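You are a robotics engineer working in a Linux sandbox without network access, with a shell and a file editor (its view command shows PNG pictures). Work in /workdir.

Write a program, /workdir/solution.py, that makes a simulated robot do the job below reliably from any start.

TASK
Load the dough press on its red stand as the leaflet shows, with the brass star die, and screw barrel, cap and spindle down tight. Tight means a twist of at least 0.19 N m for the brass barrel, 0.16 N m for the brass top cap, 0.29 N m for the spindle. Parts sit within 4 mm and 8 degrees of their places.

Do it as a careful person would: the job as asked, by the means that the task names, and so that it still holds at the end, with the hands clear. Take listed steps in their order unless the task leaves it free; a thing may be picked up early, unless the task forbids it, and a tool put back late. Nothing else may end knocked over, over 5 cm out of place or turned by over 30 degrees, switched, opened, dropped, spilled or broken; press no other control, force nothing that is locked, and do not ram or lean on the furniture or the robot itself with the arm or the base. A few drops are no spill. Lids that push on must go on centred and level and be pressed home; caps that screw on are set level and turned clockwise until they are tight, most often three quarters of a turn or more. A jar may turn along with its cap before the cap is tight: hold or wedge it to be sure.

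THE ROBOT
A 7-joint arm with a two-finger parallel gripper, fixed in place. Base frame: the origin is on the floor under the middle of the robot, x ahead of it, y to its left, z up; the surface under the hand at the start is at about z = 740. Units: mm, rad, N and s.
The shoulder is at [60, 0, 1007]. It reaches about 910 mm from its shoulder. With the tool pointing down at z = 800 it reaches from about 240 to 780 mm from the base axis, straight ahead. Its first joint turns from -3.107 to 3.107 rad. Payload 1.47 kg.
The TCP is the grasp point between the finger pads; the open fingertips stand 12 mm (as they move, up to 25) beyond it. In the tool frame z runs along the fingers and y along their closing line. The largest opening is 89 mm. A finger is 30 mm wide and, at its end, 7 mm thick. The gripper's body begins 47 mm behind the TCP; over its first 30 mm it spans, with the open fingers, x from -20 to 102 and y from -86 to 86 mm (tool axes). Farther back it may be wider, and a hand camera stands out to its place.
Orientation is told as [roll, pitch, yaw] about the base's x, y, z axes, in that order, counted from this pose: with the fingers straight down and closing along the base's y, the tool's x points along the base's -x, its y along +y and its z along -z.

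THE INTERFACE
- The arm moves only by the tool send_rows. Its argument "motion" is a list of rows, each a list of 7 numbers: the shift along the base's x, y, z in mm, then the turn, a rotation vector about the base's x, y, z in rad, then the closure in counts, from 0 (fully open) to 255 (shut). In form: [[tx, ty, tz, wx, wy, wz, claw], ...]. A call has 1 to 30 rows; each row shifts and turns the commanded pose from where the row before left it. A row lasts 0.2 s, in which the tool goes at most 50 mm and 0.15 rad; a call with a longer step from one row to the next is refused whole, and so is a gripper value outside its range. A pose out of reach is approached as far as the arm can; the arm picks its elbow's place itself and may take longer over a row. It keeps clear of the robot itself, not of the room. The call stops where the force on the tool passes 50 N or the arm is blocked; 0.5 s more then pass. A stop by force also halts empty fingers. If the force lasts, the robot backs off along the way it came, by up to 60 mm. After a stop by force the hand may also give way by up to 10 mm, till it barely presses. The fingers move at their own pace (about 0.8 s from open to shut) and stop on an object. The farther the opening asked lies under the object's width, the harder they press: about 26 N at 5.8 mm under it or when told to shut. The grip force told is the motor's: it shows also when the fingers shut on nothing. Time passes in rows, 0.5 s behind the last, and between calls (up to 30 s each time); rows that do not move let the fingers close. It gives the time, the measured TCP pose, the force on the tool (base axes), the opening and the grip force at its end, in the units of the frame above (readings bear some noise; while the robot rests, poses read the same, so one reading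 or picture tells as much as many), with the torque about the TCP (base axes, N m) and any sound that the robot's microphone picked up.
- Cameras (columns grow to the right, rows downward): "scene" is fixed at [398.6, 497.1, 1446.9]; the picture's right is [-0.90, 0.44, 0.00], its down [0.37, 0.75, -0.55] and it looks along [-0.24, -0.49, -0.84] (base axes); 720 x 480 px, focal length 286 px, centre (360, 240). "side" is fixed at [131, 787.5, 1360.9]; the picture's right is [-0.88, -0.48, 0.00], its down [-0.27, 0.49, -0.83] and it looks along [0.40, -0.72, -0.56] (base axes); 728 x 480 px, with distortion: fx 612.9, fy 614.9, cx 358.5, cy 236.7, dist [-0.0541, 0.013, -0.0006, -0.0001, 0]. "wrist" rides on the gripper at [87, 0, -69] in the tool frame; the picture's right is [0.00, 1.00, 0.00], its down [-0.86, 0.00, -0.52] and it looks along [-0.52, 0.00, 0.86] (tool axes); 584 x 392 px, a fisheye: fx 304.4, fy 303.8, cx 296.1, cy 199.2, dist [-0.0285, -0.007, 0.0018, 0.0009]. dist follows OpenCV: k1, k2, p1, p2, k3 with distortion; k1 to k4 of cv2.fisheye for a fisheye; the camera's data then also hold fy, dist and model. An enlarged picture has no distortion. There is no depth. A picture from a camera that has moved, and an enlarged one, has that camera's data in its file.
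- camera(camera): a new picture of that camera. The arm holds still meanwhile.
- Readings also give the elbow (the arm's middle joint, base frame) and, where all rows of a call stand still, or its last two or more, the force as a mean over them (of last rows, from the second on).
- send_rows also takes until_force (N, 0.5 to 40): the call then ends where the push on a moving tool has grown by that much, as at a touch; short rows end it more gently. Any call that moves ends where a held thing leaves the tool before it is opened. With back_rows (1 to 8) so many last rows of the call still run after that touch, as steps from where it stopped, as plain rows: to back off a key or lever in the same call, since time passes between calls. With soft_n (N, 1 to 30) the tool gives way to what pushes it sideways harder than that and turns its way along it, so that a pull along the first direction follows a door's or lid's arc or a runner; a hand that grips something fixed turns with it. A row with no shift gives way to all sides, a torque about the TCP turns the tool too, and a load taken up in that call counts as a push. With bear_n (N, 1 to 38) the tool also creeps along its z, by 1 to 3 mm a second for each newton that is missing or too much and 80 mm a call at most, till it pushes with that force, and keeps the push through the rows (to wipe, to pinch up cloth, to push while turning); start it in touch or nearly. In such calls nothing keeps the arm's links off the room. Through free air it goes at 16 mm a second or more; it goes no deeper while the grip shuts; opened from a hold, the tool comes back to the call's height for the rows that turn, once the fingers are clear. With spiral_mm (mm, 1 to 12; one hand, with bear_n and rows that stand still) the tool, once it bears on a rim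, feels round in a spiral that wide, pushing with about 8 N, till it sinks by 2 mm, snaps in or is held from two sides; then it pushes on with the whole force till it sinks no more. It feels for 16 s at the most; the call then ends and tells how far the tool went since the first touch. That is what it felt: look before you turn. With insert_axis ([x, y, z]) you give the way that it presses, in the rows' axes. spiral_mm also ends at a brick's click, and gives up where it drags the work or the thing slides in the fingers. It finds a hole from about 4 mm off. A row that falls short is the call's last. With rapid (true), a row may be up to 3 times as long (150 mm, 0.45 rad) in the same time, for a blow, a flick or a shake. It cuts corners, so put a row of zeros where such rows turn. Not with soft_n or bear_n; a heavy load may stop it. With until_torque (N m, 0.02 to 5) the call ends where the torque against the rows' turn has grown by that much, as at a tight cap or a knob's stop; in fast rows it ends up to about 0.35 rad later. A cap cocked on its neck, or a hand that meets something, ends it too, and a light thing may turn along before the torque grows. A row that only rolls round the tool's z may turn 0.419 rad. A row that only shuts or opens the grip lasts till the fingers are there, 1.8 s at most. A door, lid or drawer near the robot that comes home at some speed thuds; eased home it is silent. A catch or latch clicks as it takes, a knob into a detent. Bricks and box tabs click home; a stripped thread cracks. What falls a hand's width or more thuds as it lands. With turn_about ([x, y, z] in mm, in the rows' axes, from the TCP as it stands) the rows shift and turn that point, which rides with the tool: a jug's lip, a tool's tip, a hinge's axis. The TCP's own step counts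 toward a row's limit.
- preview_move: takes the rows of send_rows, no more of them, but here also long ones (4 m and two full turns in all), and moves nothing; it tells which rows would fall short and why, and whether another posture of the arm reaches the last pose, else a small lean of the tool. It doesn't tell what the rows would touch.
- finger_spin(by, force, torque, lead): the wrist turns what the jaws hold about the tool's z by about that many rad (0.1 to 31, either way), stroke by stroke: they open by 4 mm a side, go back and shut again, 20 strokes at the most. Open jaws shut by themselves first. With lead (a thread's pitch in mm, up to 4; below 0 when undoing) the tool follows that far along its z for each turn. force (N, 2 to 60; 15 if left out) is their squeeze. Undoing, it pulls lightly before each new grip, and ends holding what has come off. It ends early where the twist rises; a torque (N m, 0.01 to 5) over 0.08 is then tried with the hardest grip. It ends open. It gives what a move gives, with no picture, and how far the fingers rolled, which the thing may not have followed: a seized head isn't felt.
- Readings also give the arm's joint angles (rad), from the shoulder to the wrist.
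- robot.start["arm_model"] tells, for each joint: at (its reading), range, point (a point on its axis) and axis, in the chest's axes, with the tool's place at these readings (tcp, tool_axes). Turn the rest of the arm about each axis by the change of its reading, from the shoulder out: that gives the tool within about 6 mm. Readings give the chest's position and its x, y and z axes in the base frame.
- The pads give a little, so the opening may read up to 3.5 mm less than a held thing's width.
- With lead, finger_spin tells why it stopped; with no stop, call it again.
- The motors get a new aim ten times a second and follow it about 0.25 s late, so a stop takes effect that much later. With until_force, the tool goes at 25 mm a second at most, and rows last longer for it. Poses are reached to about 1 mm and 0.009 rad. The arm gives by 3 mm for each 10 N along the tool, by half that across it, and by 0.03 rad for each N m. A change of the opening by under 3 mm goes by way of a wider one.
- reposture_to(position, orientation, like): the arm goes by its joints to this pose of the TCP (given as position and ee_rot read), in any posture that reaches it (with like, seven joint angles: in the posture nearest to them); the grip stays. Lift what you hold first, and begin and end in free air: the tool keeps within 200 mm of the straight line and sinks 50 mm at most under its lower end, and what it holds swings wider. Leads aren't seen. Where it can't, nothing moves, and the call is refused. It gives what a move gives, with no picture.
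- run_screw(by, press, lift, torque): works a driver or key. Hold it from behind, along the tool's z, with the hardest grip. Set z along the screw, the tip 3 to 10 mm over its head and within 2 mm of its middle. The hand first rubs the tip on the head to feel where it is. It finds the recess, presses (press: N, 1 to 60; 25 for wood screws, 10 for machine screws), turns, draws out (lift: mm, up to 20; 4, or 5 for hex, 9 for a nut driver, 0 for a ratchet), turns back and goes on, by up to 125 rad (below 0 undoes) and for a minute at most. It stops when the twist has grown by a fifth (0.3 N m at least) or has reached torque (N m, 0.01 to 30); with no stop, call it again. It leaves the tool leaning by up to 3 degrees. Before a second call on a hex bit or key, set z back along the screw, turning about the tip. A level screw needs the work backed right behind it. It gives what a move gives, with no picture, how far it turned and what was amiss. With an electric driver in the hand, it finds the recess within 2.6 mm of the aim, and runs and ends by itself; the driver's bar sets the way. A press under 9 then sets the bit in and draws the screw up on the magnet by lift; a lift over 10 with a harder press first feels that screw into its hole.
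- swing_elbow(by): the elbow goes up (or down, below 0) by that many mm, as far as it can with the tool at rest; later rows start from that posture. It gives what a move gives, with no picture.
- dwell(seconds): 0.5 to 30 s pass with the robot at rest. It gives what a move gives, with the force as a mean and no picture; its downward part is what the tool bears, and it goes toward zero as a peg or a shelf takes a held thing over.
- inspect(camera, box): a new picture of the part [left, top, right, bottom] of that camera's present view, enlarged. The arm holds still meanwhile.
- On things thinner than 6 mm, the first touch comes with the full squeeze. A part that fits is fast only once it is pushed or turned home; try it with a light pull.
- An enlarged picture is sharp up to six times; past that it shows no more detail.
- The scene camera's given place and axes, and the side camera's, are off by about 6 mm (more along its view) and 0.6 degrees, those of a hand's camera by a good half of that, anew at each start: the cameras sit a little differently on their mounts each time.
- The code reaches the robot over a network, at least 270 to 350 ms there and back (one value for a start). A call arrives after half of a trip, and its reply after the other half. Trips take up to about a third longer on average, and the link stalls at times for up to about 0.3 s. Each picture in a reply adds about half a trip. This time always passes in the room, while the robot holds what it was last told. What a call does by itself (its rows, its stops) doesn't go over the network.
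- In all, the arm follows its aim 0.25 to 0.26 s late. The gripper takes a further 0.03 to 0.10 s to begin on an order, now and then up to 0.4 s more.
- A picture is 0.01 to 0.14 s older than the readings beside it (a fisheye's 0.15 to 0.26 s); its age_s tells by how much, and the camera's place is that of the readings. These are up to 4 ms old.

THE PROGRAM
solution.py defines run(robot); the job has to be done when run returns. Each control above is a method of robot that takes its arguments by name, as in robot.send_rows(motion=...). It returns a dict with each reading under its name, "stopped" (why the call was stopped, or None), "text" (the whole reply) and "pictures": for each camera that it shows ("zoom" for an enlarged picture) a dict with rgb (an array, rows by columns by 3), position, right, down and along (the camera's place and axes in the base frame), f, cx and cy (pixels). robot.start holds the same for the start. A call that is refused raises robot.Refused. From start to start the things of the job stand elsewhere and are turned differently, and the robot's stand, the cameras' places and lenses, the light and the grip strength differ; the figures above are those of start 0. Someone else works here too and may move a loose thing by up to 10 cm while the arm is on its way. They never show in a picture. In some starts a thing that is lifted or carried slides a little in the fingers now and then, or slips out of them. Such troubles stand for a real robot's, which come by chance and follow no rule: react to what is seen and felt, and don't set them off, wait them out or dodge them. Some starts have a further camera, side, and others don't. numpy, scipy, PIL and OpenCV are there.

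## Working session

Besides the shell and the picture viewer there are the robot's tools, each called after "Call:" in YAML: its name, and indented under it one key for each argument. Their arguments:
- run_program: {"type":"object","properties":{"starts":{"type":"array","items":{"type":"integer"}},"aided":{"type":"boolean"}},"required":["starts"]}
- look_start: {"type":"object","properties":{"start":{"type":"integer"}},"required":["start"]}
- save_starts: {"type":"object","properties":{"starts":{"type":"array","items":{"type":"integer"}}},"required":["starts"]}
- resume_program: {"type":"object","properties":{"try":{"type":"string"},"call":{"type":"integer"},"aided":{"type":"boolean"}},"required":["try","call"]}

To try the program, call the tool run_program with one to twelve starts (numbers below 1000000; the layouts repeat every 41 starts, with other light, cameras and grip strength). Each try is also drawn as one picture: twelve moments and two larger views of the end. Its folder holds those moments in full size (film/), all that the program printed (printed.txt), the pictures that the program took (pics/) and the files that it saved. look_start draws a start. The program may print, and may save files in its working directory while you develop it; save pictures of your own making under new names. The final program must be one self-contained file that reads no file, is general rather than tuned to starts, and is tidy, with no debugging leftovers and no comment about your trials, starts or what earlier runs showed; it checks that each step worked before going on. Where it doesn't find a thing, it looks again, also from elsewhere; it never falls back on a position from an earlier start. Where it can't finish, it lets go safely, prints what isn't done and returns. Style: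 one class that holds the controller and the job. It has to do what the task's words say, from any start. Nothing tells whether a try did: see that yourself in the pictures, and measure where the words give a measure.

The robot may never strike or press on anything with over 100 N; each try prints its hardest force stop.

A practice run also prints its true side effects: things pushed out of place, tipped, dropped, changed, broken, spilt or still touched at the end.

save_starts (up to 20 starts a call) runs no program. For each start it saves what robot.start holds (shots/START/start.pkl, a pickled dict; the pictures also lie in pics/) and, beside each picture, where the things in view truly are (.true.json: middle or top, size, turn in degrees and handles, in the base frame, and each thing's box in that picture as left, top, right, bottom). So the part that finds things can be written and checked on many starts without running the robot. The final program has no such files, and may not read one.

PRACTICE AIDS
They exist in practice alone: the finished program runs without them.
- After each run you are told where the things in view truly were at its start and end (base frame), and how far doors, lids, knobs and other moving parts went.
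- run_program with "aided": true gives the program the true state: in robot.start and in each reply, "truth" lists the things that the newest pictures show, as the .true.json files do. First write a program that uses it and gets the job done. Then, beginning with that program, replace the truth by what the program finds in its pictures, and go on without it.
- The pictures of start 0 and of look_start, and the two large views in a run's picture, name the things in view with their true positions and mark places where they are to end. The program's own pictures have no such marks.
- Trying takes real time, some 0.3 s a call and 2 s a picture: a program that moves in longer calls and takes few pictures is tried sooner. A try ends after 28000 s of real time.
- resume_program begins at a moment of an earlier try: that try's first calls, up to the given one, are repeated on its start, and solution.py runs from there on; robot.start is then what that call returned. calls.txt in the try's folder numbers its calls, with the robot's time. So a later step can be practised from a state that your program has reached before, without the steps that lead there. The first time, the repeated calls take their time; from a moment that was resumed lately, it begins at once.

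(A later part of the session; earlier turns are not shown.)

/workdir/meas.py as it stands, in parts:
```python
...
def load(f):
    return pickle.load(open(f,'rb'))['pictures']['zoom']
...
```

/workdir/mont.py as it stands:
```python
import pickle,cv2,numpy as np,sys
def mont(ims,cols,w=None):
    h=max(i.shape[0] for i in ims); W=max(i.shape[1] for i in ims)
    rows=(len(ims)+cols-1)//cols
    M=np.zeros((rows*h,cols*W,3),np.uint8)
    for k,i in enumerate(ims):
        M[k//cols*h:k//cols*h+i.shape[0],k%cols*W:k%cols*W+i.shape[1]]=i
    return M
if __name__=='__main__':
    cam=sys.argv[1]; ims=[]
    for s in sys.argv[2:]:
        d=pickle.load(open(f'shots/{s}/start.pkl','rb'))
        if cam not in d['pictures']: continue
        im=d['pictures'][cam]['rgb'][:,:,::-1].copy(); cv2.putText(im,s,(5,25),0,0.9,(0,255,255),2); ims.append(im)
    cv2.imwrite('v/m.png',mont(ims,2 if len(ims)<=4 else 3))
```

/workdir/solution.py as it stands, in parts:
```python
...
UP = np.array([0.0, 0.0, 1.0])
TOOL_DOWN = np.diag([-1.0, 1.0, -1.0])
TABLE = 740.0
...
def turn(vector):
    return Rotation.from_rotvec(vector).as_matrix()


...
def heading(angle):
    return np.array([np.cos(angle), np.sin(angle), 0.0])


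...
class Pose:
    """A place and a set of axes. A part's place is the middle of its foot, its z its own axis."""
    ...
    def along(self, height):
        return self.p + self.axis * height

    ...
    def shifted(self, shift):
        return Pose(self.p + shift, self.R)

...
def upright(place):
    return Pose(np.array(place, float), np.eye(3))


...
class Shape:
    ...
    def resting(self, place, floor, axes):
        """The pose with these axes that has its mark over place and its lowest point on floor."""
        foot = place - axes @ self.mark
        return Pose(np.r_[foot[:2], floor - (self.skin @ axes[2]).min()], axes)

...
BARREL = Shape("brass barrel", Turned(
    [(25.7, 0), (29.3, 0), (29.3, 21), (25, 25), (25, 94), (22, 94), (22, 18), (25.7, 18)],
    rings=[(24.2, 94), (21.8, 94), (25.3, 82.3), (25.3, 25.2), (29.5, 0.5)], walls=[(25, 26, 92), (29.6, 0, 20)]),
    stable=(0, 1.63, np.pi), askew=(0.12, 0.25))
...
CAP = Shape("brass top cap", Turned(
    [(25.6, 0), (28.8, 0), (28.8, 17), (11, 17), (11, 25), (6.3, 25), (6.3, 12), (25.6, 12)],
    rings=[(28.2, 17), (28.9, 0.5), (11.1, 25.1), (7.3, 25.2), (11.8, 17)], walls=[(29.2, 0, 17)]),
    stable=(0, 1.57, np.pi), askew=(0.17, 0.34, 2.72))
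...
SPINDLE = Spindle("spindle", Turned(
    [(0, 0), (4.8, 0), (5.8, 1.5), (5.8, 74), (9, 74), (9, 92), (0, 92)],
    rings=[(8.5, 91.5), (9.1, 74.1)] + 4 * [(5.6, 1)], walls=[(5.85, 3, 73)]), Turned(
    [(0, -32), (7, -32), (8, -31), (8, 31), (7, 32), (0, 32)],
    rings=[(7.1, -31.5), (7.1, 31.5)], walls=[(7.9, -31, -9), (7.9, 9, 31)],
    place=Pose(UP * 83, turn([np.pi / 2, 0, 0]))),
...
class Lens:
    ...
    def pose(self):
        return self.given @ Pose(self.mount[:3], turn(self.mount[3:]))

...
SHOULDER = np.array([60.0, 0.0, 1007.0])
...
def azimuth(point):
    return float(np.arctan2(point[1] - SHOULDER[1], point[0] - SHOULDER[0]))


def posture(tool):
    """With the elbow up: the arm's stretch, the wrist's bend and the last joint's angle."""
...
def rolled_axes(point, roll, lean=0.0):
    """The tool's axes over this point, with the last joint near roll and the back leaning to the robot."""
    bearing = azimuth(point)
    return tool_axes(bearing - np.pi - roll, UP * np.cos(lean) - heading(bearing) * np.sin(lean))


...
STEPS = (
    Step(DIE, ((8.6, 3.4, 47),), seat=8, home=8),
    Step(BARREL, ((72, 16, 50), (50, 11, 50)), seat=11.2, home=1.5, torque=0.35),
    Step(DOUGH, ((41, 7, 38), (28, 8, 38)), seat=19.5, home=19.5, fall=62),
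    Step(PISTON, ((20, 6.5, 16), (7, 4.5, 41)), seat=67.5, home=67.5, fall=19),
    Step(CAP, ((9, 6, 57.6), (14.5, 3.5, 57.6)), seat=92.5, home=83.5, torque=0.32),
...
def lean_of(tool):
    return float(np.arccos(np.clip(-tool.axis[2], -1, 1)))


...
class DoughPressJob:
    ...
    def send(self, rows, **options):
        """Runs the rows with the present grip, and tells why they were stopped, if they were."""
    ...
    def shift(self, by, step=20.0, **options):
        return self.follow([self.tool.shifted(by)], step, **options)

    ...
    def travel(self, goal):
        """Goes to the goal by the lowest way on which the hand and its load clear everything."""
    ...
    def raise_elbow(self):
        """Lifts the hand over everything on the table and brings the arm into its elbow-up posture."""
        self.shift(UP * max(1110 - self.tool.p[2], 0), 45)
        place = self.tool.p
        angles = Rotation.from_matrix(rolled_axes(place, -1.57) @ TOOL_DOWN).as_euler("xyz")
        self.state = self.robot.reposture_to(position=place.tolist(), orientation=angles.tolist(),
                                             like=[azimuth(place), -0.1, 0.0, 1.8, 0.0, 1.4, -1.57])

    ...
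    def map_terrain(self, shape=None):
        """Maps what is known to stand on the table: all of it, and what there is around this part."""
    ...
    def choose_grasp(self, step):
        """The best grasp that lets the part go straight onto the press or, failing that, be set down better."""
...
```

```bash
cd /workdir && python - <<'EOF'
import pickle
d=pickle.load(open('shots/7/start.pkl','rb'))
print(d.keys()); m=d['arm_model']
import pprint; pprint.pprint(m,width=200)
print(d['joint angles'],d['elbow'],d['position'])
EOF
grep "^gripped" runs/027_start*/log.txt | sed 's/.*\] \[/[/' | head -30
```

```text
dict_keys(['stopped', 'text', 't', 'position', 'ee_rot', 'wrist_force', 'wrist_torque', 'opening', 'grip_force', 'joint angles', 'elbow', 'chest position', 'chest axes', 'pictures', 'arm_model'])
{'at': [1.18089, -0.28623, -0.00908, 1.96227, -0.00262, 1.46555, -1.96943],
 'axis': [[0.0, 0.0, 1.0], [-0.925, 0.38, 0.0], [-0.1073, -0.2612, 0.9593], [-0.9216, 0.3881, 0.0026], [0.3857, 0.9166, -0.105], [-0.9217, 0.3878, -0.0001], [0.0001, 0.0, -1.0]],
 'point': [[60.0, 0.0, 0.0], [60.0, 0.0, 0.0], [28.6, -76.5, 281.1], [48.1, -30.1, 295.9], [183.6, 291.2, 337.0], [183.6, 291.2, 337.0], [213.1, 361.3, 240.0]],
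 'range': [[-3.05433, 3.05433], [-2.02458, 2.05949], [-3.05433, 3.05433], [-0.05236, 3.15905], [-3.05433, 3.05433], [-1.65806, 3.10669], [-3.05433, 3.05433]],
 'slides': [False, False, False, False, False, False, False],
 'tcp': [213.1, 361.3, 90.2],
 'tool_axes': [[-1.0, -0.0003, -0.0001], [-0.0003, 1.0, 0.0], [0.0001, 0.0, -1.0]]}
[1.182, -0.286, -0.009, 1.962, -0.003, 1.466, -1.969] [47.6, -29.8, 1301.7] [212.8, 361.5, 1097.1]
[ 1.06  0.93 -0.83  1.54  0.98  1.1  -1.39]
[ 0.92  1.32 -1.05  0.73  1.06  1.26 -0.23]
[ 0.65  0.82 -0.99  1.8   0.82  0.99  0.18]
[ 0.72  0.53 -0.81  2.15  1.12  0.75  1.2 ]
[ 0.97  0.11 -0.43  2.56  0.1   0.48 -0.29]
[ 0.65  0.83 -0.43  1.48  0.39  0.93  0.9 ]
[ 0.29  0.34 -0.21  1.99  0.1   0.82 -0.22]
[ 0.8   1.15 -0.14  0.81  0.14  1.19  0.05]
[ 0.88  1.15 -0.18  0.81  0.23  0.79 -0.17]
[-0.34 -0.16  0.34  2.78  0.11  0.53 -0.1 ]
[-0.2   0.52  0.03  1.92 -0.03  0.71  1.59]
[ 0.14  1.11  0.73  1.1  -0.56  1.29 -2.  ]
[ 0.1   0.17  0.2   2.23 -0.06  0.74  0.77]
[-0.92  0.96  0.05  1.17  0.32  1.04  1.06]
[-1.09  0.15  0.09  2.34 -0.02  0.66  0.06]
[-0.96  0.25 -0.28  2.28  0.12  0.63 -0.1 ]
[-1.36  1.2   0.18  0.71 -0.04  1.13 -0.9 ]
[-0.94  1.03 -0.15  1.02  0.21  1.13  2.4 ]
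[-1.14  1.01 -0.19  0.98  0.43  0.89 -0.7 ]
[ 2.03  0.42 -1.27  2.56  0.77  0.59 -0.76]
[ 0.96  1.01 -0.97  1.34  0.84  1.22 -0.41]
[ 0.39  0.68 -0.9   1.92  0.68  0.89 -0.52]
[ 1.7  -0.81 -1.68  2.51 -1.13  0.93 -0.74]
[ 2.09  0.23 -1.51  2.73  0.56  0.46 -0.98]
[ 0.79  0.64 -0.88  1.78  0.58  1.   -0.18]
[ 1.11  0.28 -0.23  2.35  0.13  0.52 -0.83]
[ 0.74  0.99 -0.32  1.06  0.31  0.95 -0.09]
[ 0.37  1.13 -0.02  0.88  0.09  0.78 -0.2 ]
[ 1.19  0.43 -0.15  2.06 -0.    0.66 -0.01]
[ 0.69  1.06  0.14  0.9  -0.15  1.02  0.1 ]
```

```bash
cd /workdir && cat src/[a-g]_*.py > solution.py && cat >> solution.py <<'EOF'


def run(robot):
    np.set_printoptions(suppress=True, precision=2, linewidth=200)
    j = DoughPressJob(robot)
    def show(tag): print(tag, j.tool.p, f'lean {lean_of(j.tool):.2f}', np.array(j.state['joint angles']), j.state['elbow'], np.array(posture(j.tool)), (j.state['stopped'] or '')[:70])
    j.raise_elbow(); show('up')
    j.stand = Pose(np.array([520., 320, 802]), turn(UP * 0)); j.rough = np.zeros((801, 801), np.float32)
    j.loaded[BARREL] = upright([520, 320, 803.5]); j.loose[SPINDLE] = upright([595, 144, 750])
    j.loose[CAP] = CAP.resting(np.array([381., 259, 0]), TABLE, turn([0, np.pi, 0])); j.map_terrain(CAP)
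    for p in ([520, 320, 1000], [397, -20, 900], [520, 320, 1000], [381, 259, 900]):
        p = np.array(p, float); j.travel(Pose(p, rolled_axes(p, 0))); show('go')
    for k in range(3): j.send([np.zeros(6)] * 25); show('rest')
    hold, tool, opening = j.choose_grasp(STEPS[4]); print(tool.p, tool.axis)
    back = tool.shifted(-tool.axis * hold.standoff)
    try: j.travel(back.shifted(UP * 100))
    except Mishap as m: print(m)
    show('lean'); robot.camera(camera='scene')
    j.shift(UP * 120); show('high')
    def repost(pose, like):
        angles = Rotation.from_matrix(pose.R @ TOOL_DOWN).as_euler('xyz')
        j.state = robot.reposture_to(position=pose.p.tolist(), orientation=angles.tolist(), like=like); show('repost')
    q = j.state['joint angles']
    repost(j.tool, [azimuth(j.tool.along(-247)), 0.2, 0, 1.8, q[4], q[5], q[6]])
    for k in range(4): j.shift(-UP * 50); show('down')
    robot.camera(camera='scene')
    for k in range(2): j.send([np.zeros(6)] * 25); show('rest')
    j.shift(UP * 200); show('up')
    for r in (560, 460):
        p = SHOULDER * [1, 1, 0] + r * heading(-0.1) + UP * 1060
        repost(Pose(p, rolled_axes(p, 0, 1.0)), [-0.1, 0.3, 0, 2.2, 0, -0.6, 0])
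        for k in range(4): j.shift(-UP * 60); show('down')
        robot.camera(camera='scene')
        j.shift(UP * 100); show('up')
        p = j.tool.p
        try: j.travel(Pose(p, rolled_axes(p, 0, -0.5)))
        except Mishap as m: print(m)
        show('swung'); j.shift(UP * 140)
EOF
```

```text
(no output)
```

Call:
run_program:
  starts: [7]
  aided: true

```text
start 7: the program ran to its end; ended at 112 s after 39 calls; force stops 0; side effects: none; picture: runs/028_start7/film.png
truly, at the start (base frame, mm): brass star die middle [588.0, 280.0, 752.0], turned -92.0 degrees; dough roll middle [650.0, -12.0, 764.0], turned -40.0 degrees; white piston middle [381.0, 151.0, 753.0], turned -134.0 degrees; brass barrel middle [653.0, 469.0, 793.0], turned 83.0 degrees; brass top cap middle [397.0, -20.0, 752.0], turned 63.0 degrees; spindle middle [595.0, 144.0, 796.0], turned -92.0 degrees
truly, at the end (base frame, mm): brass star die middle [588.0, 280.0, 752.0], turned -92.0 degrees; dough roll middle [650.0, -12.0, 764.0], turned -40.0 degrees; white piston middle [381.0, 151.0, 753.0], turned -134.0 degrees; brass barrel middle [653.0, 469.0, 793.0], turned 83.0 degrees; brass top cap middle [397.0, -20.0, 752.0], turned 63.0 degrees; spindle middle [595.0, 144.0, 796.0], turned -92.0 degrees; steel saucer middle [515.0, -25.0, 746.0], turned 90.0 degrees; spindle board middle [551.0, 146.0, 765.0], turned -92.0 degrees; press leaflet middle [805.0, 134.0, 873.0], turned -95.0 degrees
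6.8 210.1 914.9] lean 1.04 [-0.2  -0.07  0.26  2.52  1.16  1.25 -2.42] [89.1, 4.9, 1303.2] [316.67   1.24  -2.38] 
down [387.9 210.2 865.4] lean 1.04 [-0.18  0.07  0.26  2.52  1.19  1.16 -2.54] [131.4, 0.5, 1294.8] [316.91   1.17  -2.51] 
down [388.  208.8 813.6] lean 1.04 [-0.17  0.24  0.26  2.5   1.23  1.07 -2.68] [177.8, -6.7, 1280.6] [323.48   1.12  -2.65] 
rest [388.  208.7 813.6] lean 1.04 [-0.17  0.24  0.26  2.5   1.23  1.07 -2.68] [179.5, -2.4, 1278.6] [323.48   1.12  -2.65] 
rest [388.  208.8 813.6] lean 1.04 [-0.17  0.24  0.26  2.5   1.23  1.07 -2.68] [179.5, -2.4, 1278.6] [323.48   1.12  -2.65] 
up [ 388.   207.8 1012.5] lean 1.04 [-0.19 -0.28  0.2   2.44  1.09  1.44 -2.19] [32.5, 15.1, 1304.0] [340.2    1.39  -2.15] 
repost [ 616.7  -55.6 1059.5] lean 1.00 [-0.08 -0.15  0.    2.47  0.09 -0.17 -0.07] [65.7, -2.8, 1303.8] [334.29  -0.17  -0.01] 
down [ 614.2  -55.7 1000. ] lean 1.00 [-0.01 -0.03 -0.09  2.54  0.   -0.37 -0.01] [102.3, -3.8, 1303.3] [314.84  -0.36   0.01] 
down [616.2 -55.8 938.2] lean 1.00 [-0.02  0.16 -0.09  2.56 -0.03 -0.57  0.03] [156.7, -4.1, 1290.4] [310.37  -0.57  -0.  ] 
down [617.4 -55.3 878.1] lean 1.00 [-0.09  0.37 -0.02  2.53 -0.01 -0.75  0.01] [211.0, -14.2, 1262.9] [316.94  -0.75  -0.  ] 
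down [618.3 -54.3 818.8] lean 1.00 [-0.08  0.58 -0.01  2.47  0.   -0.91  0.01] [262.4, -16.6, 1222.6] [333.75  -0.9   -0.  ] 
up [614.9 -56.7 922.2] lean 1.00 [-0.09  0.21 -0.02  2.56 -0.01 -0.62  0.01] [170.7, -9.9, 1282.9] [309.5   -0.62   0.  ] 
swung [617.5 -55.8 919.8] lean 0.50 [-0.11  0.89  0.03  0.84 -0.02  1.91  0.01] [322.3, -27.5, 1150.3] [633.2    1.91   0.  ] 
repost [ 517.6  -45.8 1059.3] lean 1.00 [-0.11 -0.52 -0.15  2.74 -0.71 -0.11  0.57] [-40.3, 2.9, 1285.3] [244.64  -0.13  -0.17] 
down [517.3 -46.6 999. ] lean 1.00 [-0.55 -0.36  0.27  2.84 -0.55 -0.41  0.49] [18.2, 42.2, 1299.3] [219.29  -0.37  -0.01] 
down [518.7 -47.3 939.3] lean 1.00 [-0.78 -0.13  0.62  2.89 -0.14 -0.65  0.14] [86.2, 17.2, 1303.0] [212.23  -0.65  -0.  ] 
down [518.2 -45.7 880.4] lean 1.00 [-0.78  0.25  0.73  2.87  0.15 -0.93 -0.21] [163.2, -52.3, 1280.2] [219.14  -0.92  -0.  ] 
down [518.2 -44.8 820.1] lean 1.00 [-0.67  0.59  0.61  2.79  0.15 -1.17 -0.36] [235.1, -99.5, 1223.8] [241.88  -1.15  -0.  ] 
up [517.3 -44.2 921. ] lean 1.00 [-0.83 -0.02  0.73  2.9  -0.   -0.74  0.02] [105.8, 1.5, 1300.8] [211.18  -0.73  -0.01] 
swung [517.  -46.4 919.1] lean 0.50 [ 0.23  0.45 -0.41  1.6   0.13  1.63 -0.12] [230.3, 19.3, 1246.7] [536.91   1.62  -0.  ]
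```

```bash
cd /workdir && head -16 runs/028_start7/printed.txt; ls runs/028_start7/pics; python - <<'EOF'
import cv2,glob
from mont import mont
fs=[f for f in sorted(glob.glob('runs/028_start7/pics/*scene.png')) if '/000' not in f]
cv2.imwrite('v/m1.png',mont([cv2.imread(f)[:330,130:600] for f in fs],2))
EOF
```

```text
up [ 213.2  360.2 1109.9] lean 0.00 [ 1.12 -0.28  0.04  1.92  0.01  1.5  -1.58] [45.7, -28.6, 1301.8] [471.09   1.5   -1.57] 
go [519.5 321.4 997.1] lean 0.00 [ 0.82  0.3  -0.25  1.58  0.07  1.26 -0.04] [162.0, 89.1, 1271.5] [539.12   1.27   0.01] 
go [395.6 -19.7 901.4] lean 0.01 [ 0.45 -0.41 -0.5   2.6  -0.24  0.93  0.19] [-0.6, -54.9, 1291.9] [296.62   0.91  -0.  ] 
go [ 523.8  319.  1002.7] lean 0.00 [ 0.77  0.31 -0.2   1.55  0.06  1.29 -0.05] [166.7, 90.7, 1271.8] [544.8    1.29  -0.01] 
go [380.2 257.3 901.4] lean 0.00 [ 0.82 -0.11 -0.14  2.36 -0.02  0.89  0.01] [75.7, 14.1, 1301.5] [362.89   0.89  -0.  ] 
rest [380.3 257.3 901.4] lean 0.00 [ 0.82 -0.11 -0.14  2.36 -0.02  0.89  0.01] [75.7, 14.1, 1301.5] [362.96   0.89  -0.  ] 
rest [380.3 257.3 901.4] lean 0.00 [ 0.82 -0.11 -0.14  2.36 -0.02  0.89  0.01] [75.7, 14.1, 1301.5] [362.96   0.89  -0.  ] 
rest [380.3 257.3 901.4] lean 0.00 [ 0.82 -0.11 -0.14  2.36 -0.02  0.89  0.01] [75.7, 14.1, 1301.5] [362.96   0.89  -0.  ] 
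[382.52 250.52 772.52] [-0.15  0.85 -0.5 ]
lean [389.5 209.8 896.3] lean 1.05 [ 0.94 -0.02 -0.87  2.52  1.16  1.2  -2.46] [109.9, -1.4, 1299.2] [318.37   1.22  -2.43] 
high [ 387.5  209.5 1015.9] lean 1.05 [ 0.88 -0.41 -0.76  2.47  0.86  1.16 -2.02] [38.9, -80.9, 1289.4] [340.86   1.39  -2.14] 
repost [ 387.4  209.9 1016.2] lean 1.05 [-0.23 -0.29  0.23  2.44  1.1   1.45 -2.19] [30.6, 16.4, 1305.9] [340.86   1.39  -2.14] 
down [387.5 208.3 964.7] lean 1.04 [-0.21 -0.19  0.24  2.49  1.12  1.35 -2.3 ] [57.8, 14.9, 1304.8] [325.43   1.31  -2.26] 
down [386.8 210.1 914.9] lean 1.04 [-0.2  -0.07  0.26  2.52  1.16  1.25 -2.42] [89.1, 4.9, 1303.2] [316.67   1.24  -2.38] 
down [387.9 210.2 865.4] lean 1.04 [-0.18  0.07  0.26  2.52  1.19  1.16 -2.54] [131.4, 0.5, 1294.8] [316.91   1.17  -2.51] 
down [388.  208.8 813.6] lean 1.04 [-0.17  0.24  0.26  2.5   1.23  1.07 -2.68] [177.8, -6.7, 1280.6] [323.48   1.12  -2.65] 
000_scene.json
000_scene.png
000_side.json
000_side.png
000_wrist.json
000_wrist.png
017_scene.json
017_scene.png
026_scene.json
026_scene.png
039_scene.json
039_scene.png
051_scene.json
051_scene.png
```

View /workdir/v/m1.png

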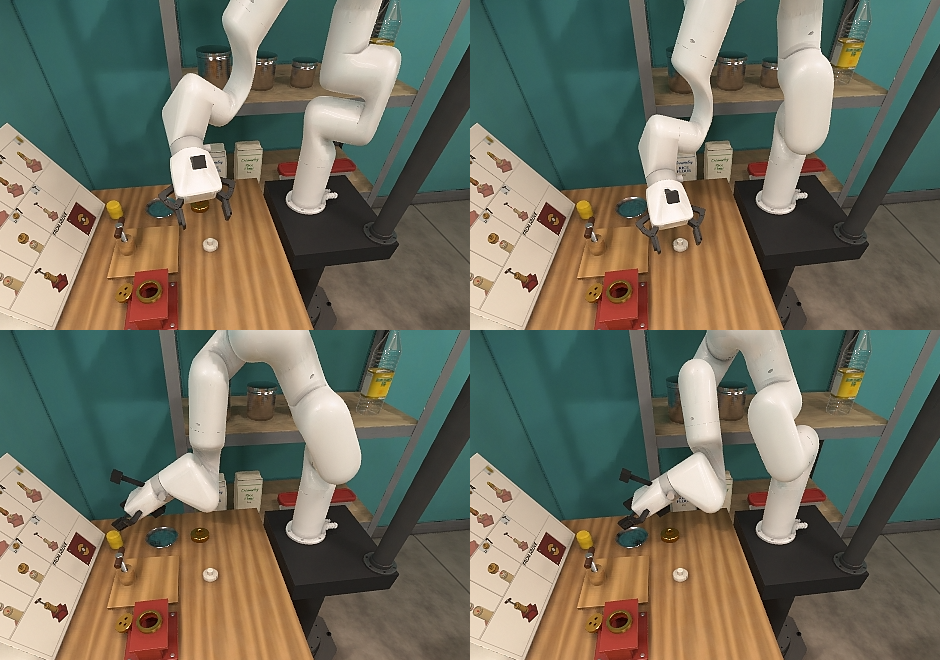

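```bash
cd /workdir && ls -la . src runs | head -100 && cat mk.sh lg.sh && wc -l src/*
```

```text
.:
total 208
drwxr-xr-x  8 agent agent  4096 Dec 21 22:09 .
drwxr-xr-x 22 root  root   4096 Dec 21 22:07 ..
-rw-r--r--  1 agent agent  4150 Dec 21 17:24 base.py
-rw-r--r--  1 agent agent  3603 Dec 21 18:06 col.py
-rw-r--r--  1 agent agent  2055 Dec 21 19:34 dev.py
-rw-r--r--  1 agent agent   216 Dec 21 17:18 he1.npy
-rwxr-xr-x  1 agent agent  1711 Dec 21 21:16 lg.sh
-rw-r--r--  1 agent agent     0 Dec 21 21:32 log.txt
-rw-r--r--  1 agent agent   621 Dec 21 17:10 lst.py
-rw-r--r--  1 agent agent   176 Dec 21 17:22 m1.npy
-rw-r--r--  1 agent agent  1961 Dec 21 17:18 meas.py
-rw-r--r--  1 agent agent  1654 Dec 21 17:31 mech.py
-rw-r--r--  1 agent agent  5334 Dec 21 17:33 mech_head.py
-rwxr-xr-x  1 agent agent   468 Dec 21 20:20 mk.sh
-rw-r--r--  1 agent agent   681 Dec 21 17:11 mont.py
-rwxr-xr-x  1 agent agent   238 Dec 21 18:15 par.sh
drwxr-xr-x  2 agent agent  4096 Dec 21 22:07 pics
-rw-r--r--  1 agent agent  3011 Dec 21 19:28 refine.py
drwxr-xr-x 66 agent agent  4096 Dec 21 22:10 runs
-rwxr-xr-x  1 agent agent   196 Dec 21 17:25 sh.sh
drwxr-xr-x 33 agent agent  4096 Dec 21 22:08 shots
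-rw-r--r--  1 agent agent 77871 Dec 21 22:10 solution.py
drwxr-xr-x  2 agent agent  4096 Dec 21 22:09 src
drwxr-xr-x  3 agent agent  4096 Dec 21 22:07 start0
-rw-r--r--  1 agent agent   356 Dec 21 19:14 state3.pkl
-rw-r--r--  1 agent agent  1214 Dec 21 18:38 t.py
-rw-r--r--  1 agent agent   486 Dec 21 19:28 t2.py
-rw-r--r--  1 agent agent  1026 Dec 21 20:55 t3.py
-rw-r--r--  1 agent agent   612 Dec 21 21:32 t4.py
drwxr-xr-x  2 agent agent  4096 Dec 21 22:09 v
-rw-r--r--  1 agent agent  2439 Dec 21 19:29 x_spin.py
-rw-r--r--  1 agent agent   505 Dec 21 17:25 zm.py

runs:
total 264
drwxr-xr-x 66 agent agent 4096 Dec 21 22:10 .
drwxr-xr-x  8 agent agent 4096 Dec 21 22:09 ..
drwxr-xr-x  2 agent agent 4096 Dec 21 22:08 003_start1
drwxr-xr-x  2 agent agent 4096 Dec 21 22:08 004_start1
drwxr-xr-x  2 agent agent 4096 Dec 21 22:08 005_start1
drwxr-xr-x  2 agent agent 4096 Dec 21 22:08 006_start1
drwxr-xr-x  2 agent agent 4096 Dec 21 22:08 007_start1
drwxr-xr-x  2 agent agent 4096 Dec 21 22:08 008_start3
drwxr-xr-x  2 agent agent 4096 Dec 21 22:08 009_start3
drwxr-xr-x  2 agent agent 4096 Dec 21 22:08 010_start3
drwxr-xr-x  2 agent agent 4096 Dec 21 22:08 011_start3
drwxr-xr-x  2 agent agent 4096 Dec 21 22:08 012_start0
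drwxr-xr-x  2 agent agent 4096 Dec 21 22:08 012_start19
drwxr-xr-x  2 agent agent 4096 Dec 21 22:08 013_start1
drwxr-xr-x  2 agent agent 4096 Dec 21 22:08 013_start10
drwxr-xr-x  2 agent agent 4096 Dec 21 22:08 013_start11
drwxr-xr-x  2 agent agent 4096 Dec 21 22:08 013_start12
drwxr-xr-x  2 agent agent 4096 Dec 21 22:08 013_start2
drwxr-xr-x  2 agent agent 4096 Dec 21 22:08 013_start3
drwxr-xr-x  2 agent agent 4096 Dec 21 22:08 013_start4
drwxr-xr-x  2 agent agent 4096 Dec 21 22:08 013_start5
drwxr-xr-x  2 agent agent 4096 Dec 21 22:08 013_start6
drwxr-xr-x  2 agent agent 4096 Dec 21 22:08 013_start7
drwxr-xr-x  2 agent agent 4096 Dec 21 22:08 013_start8
drwxr-xr-x  2 agent agent 4096 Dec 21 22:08 013_start9
drwxr-xr-x  2 agent agent 4096 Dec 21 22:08 014_start13
drwxr-xr-x  2 agent agent 4096 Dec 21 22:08 014_start14
drwxr-xr-x  2 agent agent 4096 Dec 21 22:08 014_start15
drwxr-xr-x  2 agent agent 4096 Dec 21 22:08 014_start16
drwxr-xr-x  2 agent agent 4096 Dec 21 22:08 014_start17
drwxr-xr-x  2 agent agent 4096 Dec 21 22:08 014_start18
drwxr-xr-x  2 agent agent 4096 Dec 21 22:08 014_start20
drwxr-xr-x  2 agent agent 4096 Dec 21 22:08 014_start21
drwxr-xr-x  2 agent agent 4096 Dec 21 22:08 014_start22
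drwxr-xr-x  2 agent agent 4096 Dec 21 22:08 014_start23
drwxr-xr-x  2 agent agent 4096 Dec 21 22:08 014_start24
drwxr-xr-x  2 agent agent 4096 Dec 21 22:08 014_start25
drwxr-xr-x  2 agent agent 4096 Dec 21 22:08 015_start26
drwxr-xr-x  2 agent agent 4096 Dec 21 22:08 015_start27
drwxr-xr-x  2 agent agent 4096 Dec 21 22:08 015_start28
drwxr-xr-x  2 agent agent 4096 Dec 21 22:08 015_start29
drwxr-xr-x  2 agent agent 4096 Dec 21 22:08 015_start30
drwxr-xr-x  2 agent agent 4096 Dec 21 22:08 016_start3
drwxr-xr-x  2 agent agent 4096 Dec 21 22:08 017_start3
drwxr-xr-x  2 agent agent 4096 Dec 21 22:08 018_start3
drwxr-xr-x  2 agent agent 4096 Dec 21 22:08 019_start3
drwxr-xr-x  2 agent agent 4096 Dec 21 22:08 020_start3
drwxr-xr-x  2 agent agent 4096 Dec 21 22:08 021_start3
drwxr-xr-x  2 agent agent 4096 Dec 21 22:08 022_start3
drwxr-xr-x  2 agent agent 4096 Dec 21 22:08 023_start3
drwxr-xr-x  2 agent agent 4096 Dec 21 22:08 023_start5
drwxr-xr-x  2 agent agent 4096 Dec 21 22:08 024_start0
drwxr-xr-x  2 agent agent 4096 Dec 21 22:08 024_start1
drwxr-xr-x  2 agent agent 4096 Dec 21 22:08 024_start2
drwxr-xr-x  2 agent agent 4096 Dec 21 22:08 025_start2
drwxr-xr-x  2 agent agent 4096 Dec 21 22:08 026_start2
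drwxr-xr-x  2 agent agent 4096 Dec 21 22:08 026_start4
drwxr-xr-x  2 agent agent 4096 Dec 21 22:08 027_start10
drwxr-xr-x  2 agent agent 4096 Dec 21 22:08 027_start13
drwxr-xr-x  2 agent agent 4096 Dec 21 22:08 027_start19
drwxr-xr-x  2 agent agent 4096 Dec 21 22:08 027_start20
drwxr-xr-x  2 agent agent 4096 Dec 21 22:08 027_start24
drwxr-xr-x  2 agent agent 4096 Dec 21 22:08 027_start26
#!/bin/bash
# ./mk.sh = dev build, ./mk.sh final = stripped build
cd /workdir
if [ "$1" = final ]; then cat src/[a-g]_*.py | grep -v '#DEV' | cat -s > /tmp/s.py; python - <<'P'
import re
t=open('/tmp/s.py').read()
t=re.sub(r'\n\n(?=(class |def |@|# -----))', '\n\n\n', t)
t=re.sub(r'(# -{20,}[^\n]*\n)\n\n', r'\1\n', t)
open('/workdir/solution.py','w').write(t)
P
else cat src/[a-g]_*.py > solution.py; fi
python -c "import solution"; rm -f log.txt; wc -l solution.py
#!/bin/bash
# condensed log of a run
for d in /workdir/runs/$1_start*; do echo "=== $d"; python - $d/log.txt <<'P'
import sys,re
t=open(sys.argv[1]).read()
t=re.sub(r' steady \[[^]]*\]',lambda m:' S%.2f'%(sum(eval(m.group(0)[8:]))/5),t)
for l in t.splitlines():
    if 'on press spindle' in l and ':' in l:
        v=re.findall(r'(-?\d\.\d\d):(-?\d\.\d\d)|S(\d\.\d\d)',l); print('  wind',v[0][0],' '.join(b[2:] or 'S'+c for a,b,c in v)); l=l[l.index('on press'):]
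    if l.startswith('examine'):
        s=float(re.search(r'sup (\S+)',l).group(1)); e=re.findall(r'\[([^]]*)\]',l)[-1].split()
        try:
            if s>0.7 and max(abs(float(x)) for x in e[:3])<1.6: continue
        except: pass
    if l.startswith('pregrasp'):
        e=re.findall(r'\[([^]]*)\]',l)[-1].split()
        try:
            if max(abs(float(x)) for x in e[:3])<1.6 and float(l.split()[-1])>.7: continue
        except: pass
    if l.startswith('gripped') : continue
    if l.startswith('grasp'):
        w=l.split()
        if float(w[2])<1 and float(w[4])<.4 and w[8]=='None': continue
    if l.startswith('held'):
        e=re.findall(r'\[([^]]*)\]',l); 
        try:
            if max(abs(float(x)) for x in e[-1].split()[:3])<1.6 and max(abs(float(x)) for x in e[0].split())<2 and float(l.split()[2])>.75: continue
        except: pass
    if l.startswith('set on') and abs(float(l.split()[3]))<1.8: continue
    if l.startswith('on press') and float(re.search(r'sup (\S+)',l).group(1))>.8 and float(re.search(r'tilt (\S+)',l).group(1))<2.5: continue
    if l.startswith('spin') and 'torque asked' in l: l=l.split(' the')[0]
    if l.startswith('LOADED'):
        if 'spindle' not in l: continue
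    print(l[:190])
P
done
  117 src/a_geom.py
  139 src/b_shapes.py
  203 src/c_view.py
  212 src/d_find.py
  109 src/e_hand.py
  176 src/f_plan.py
  588 src/g_job.py
 1544 total
```

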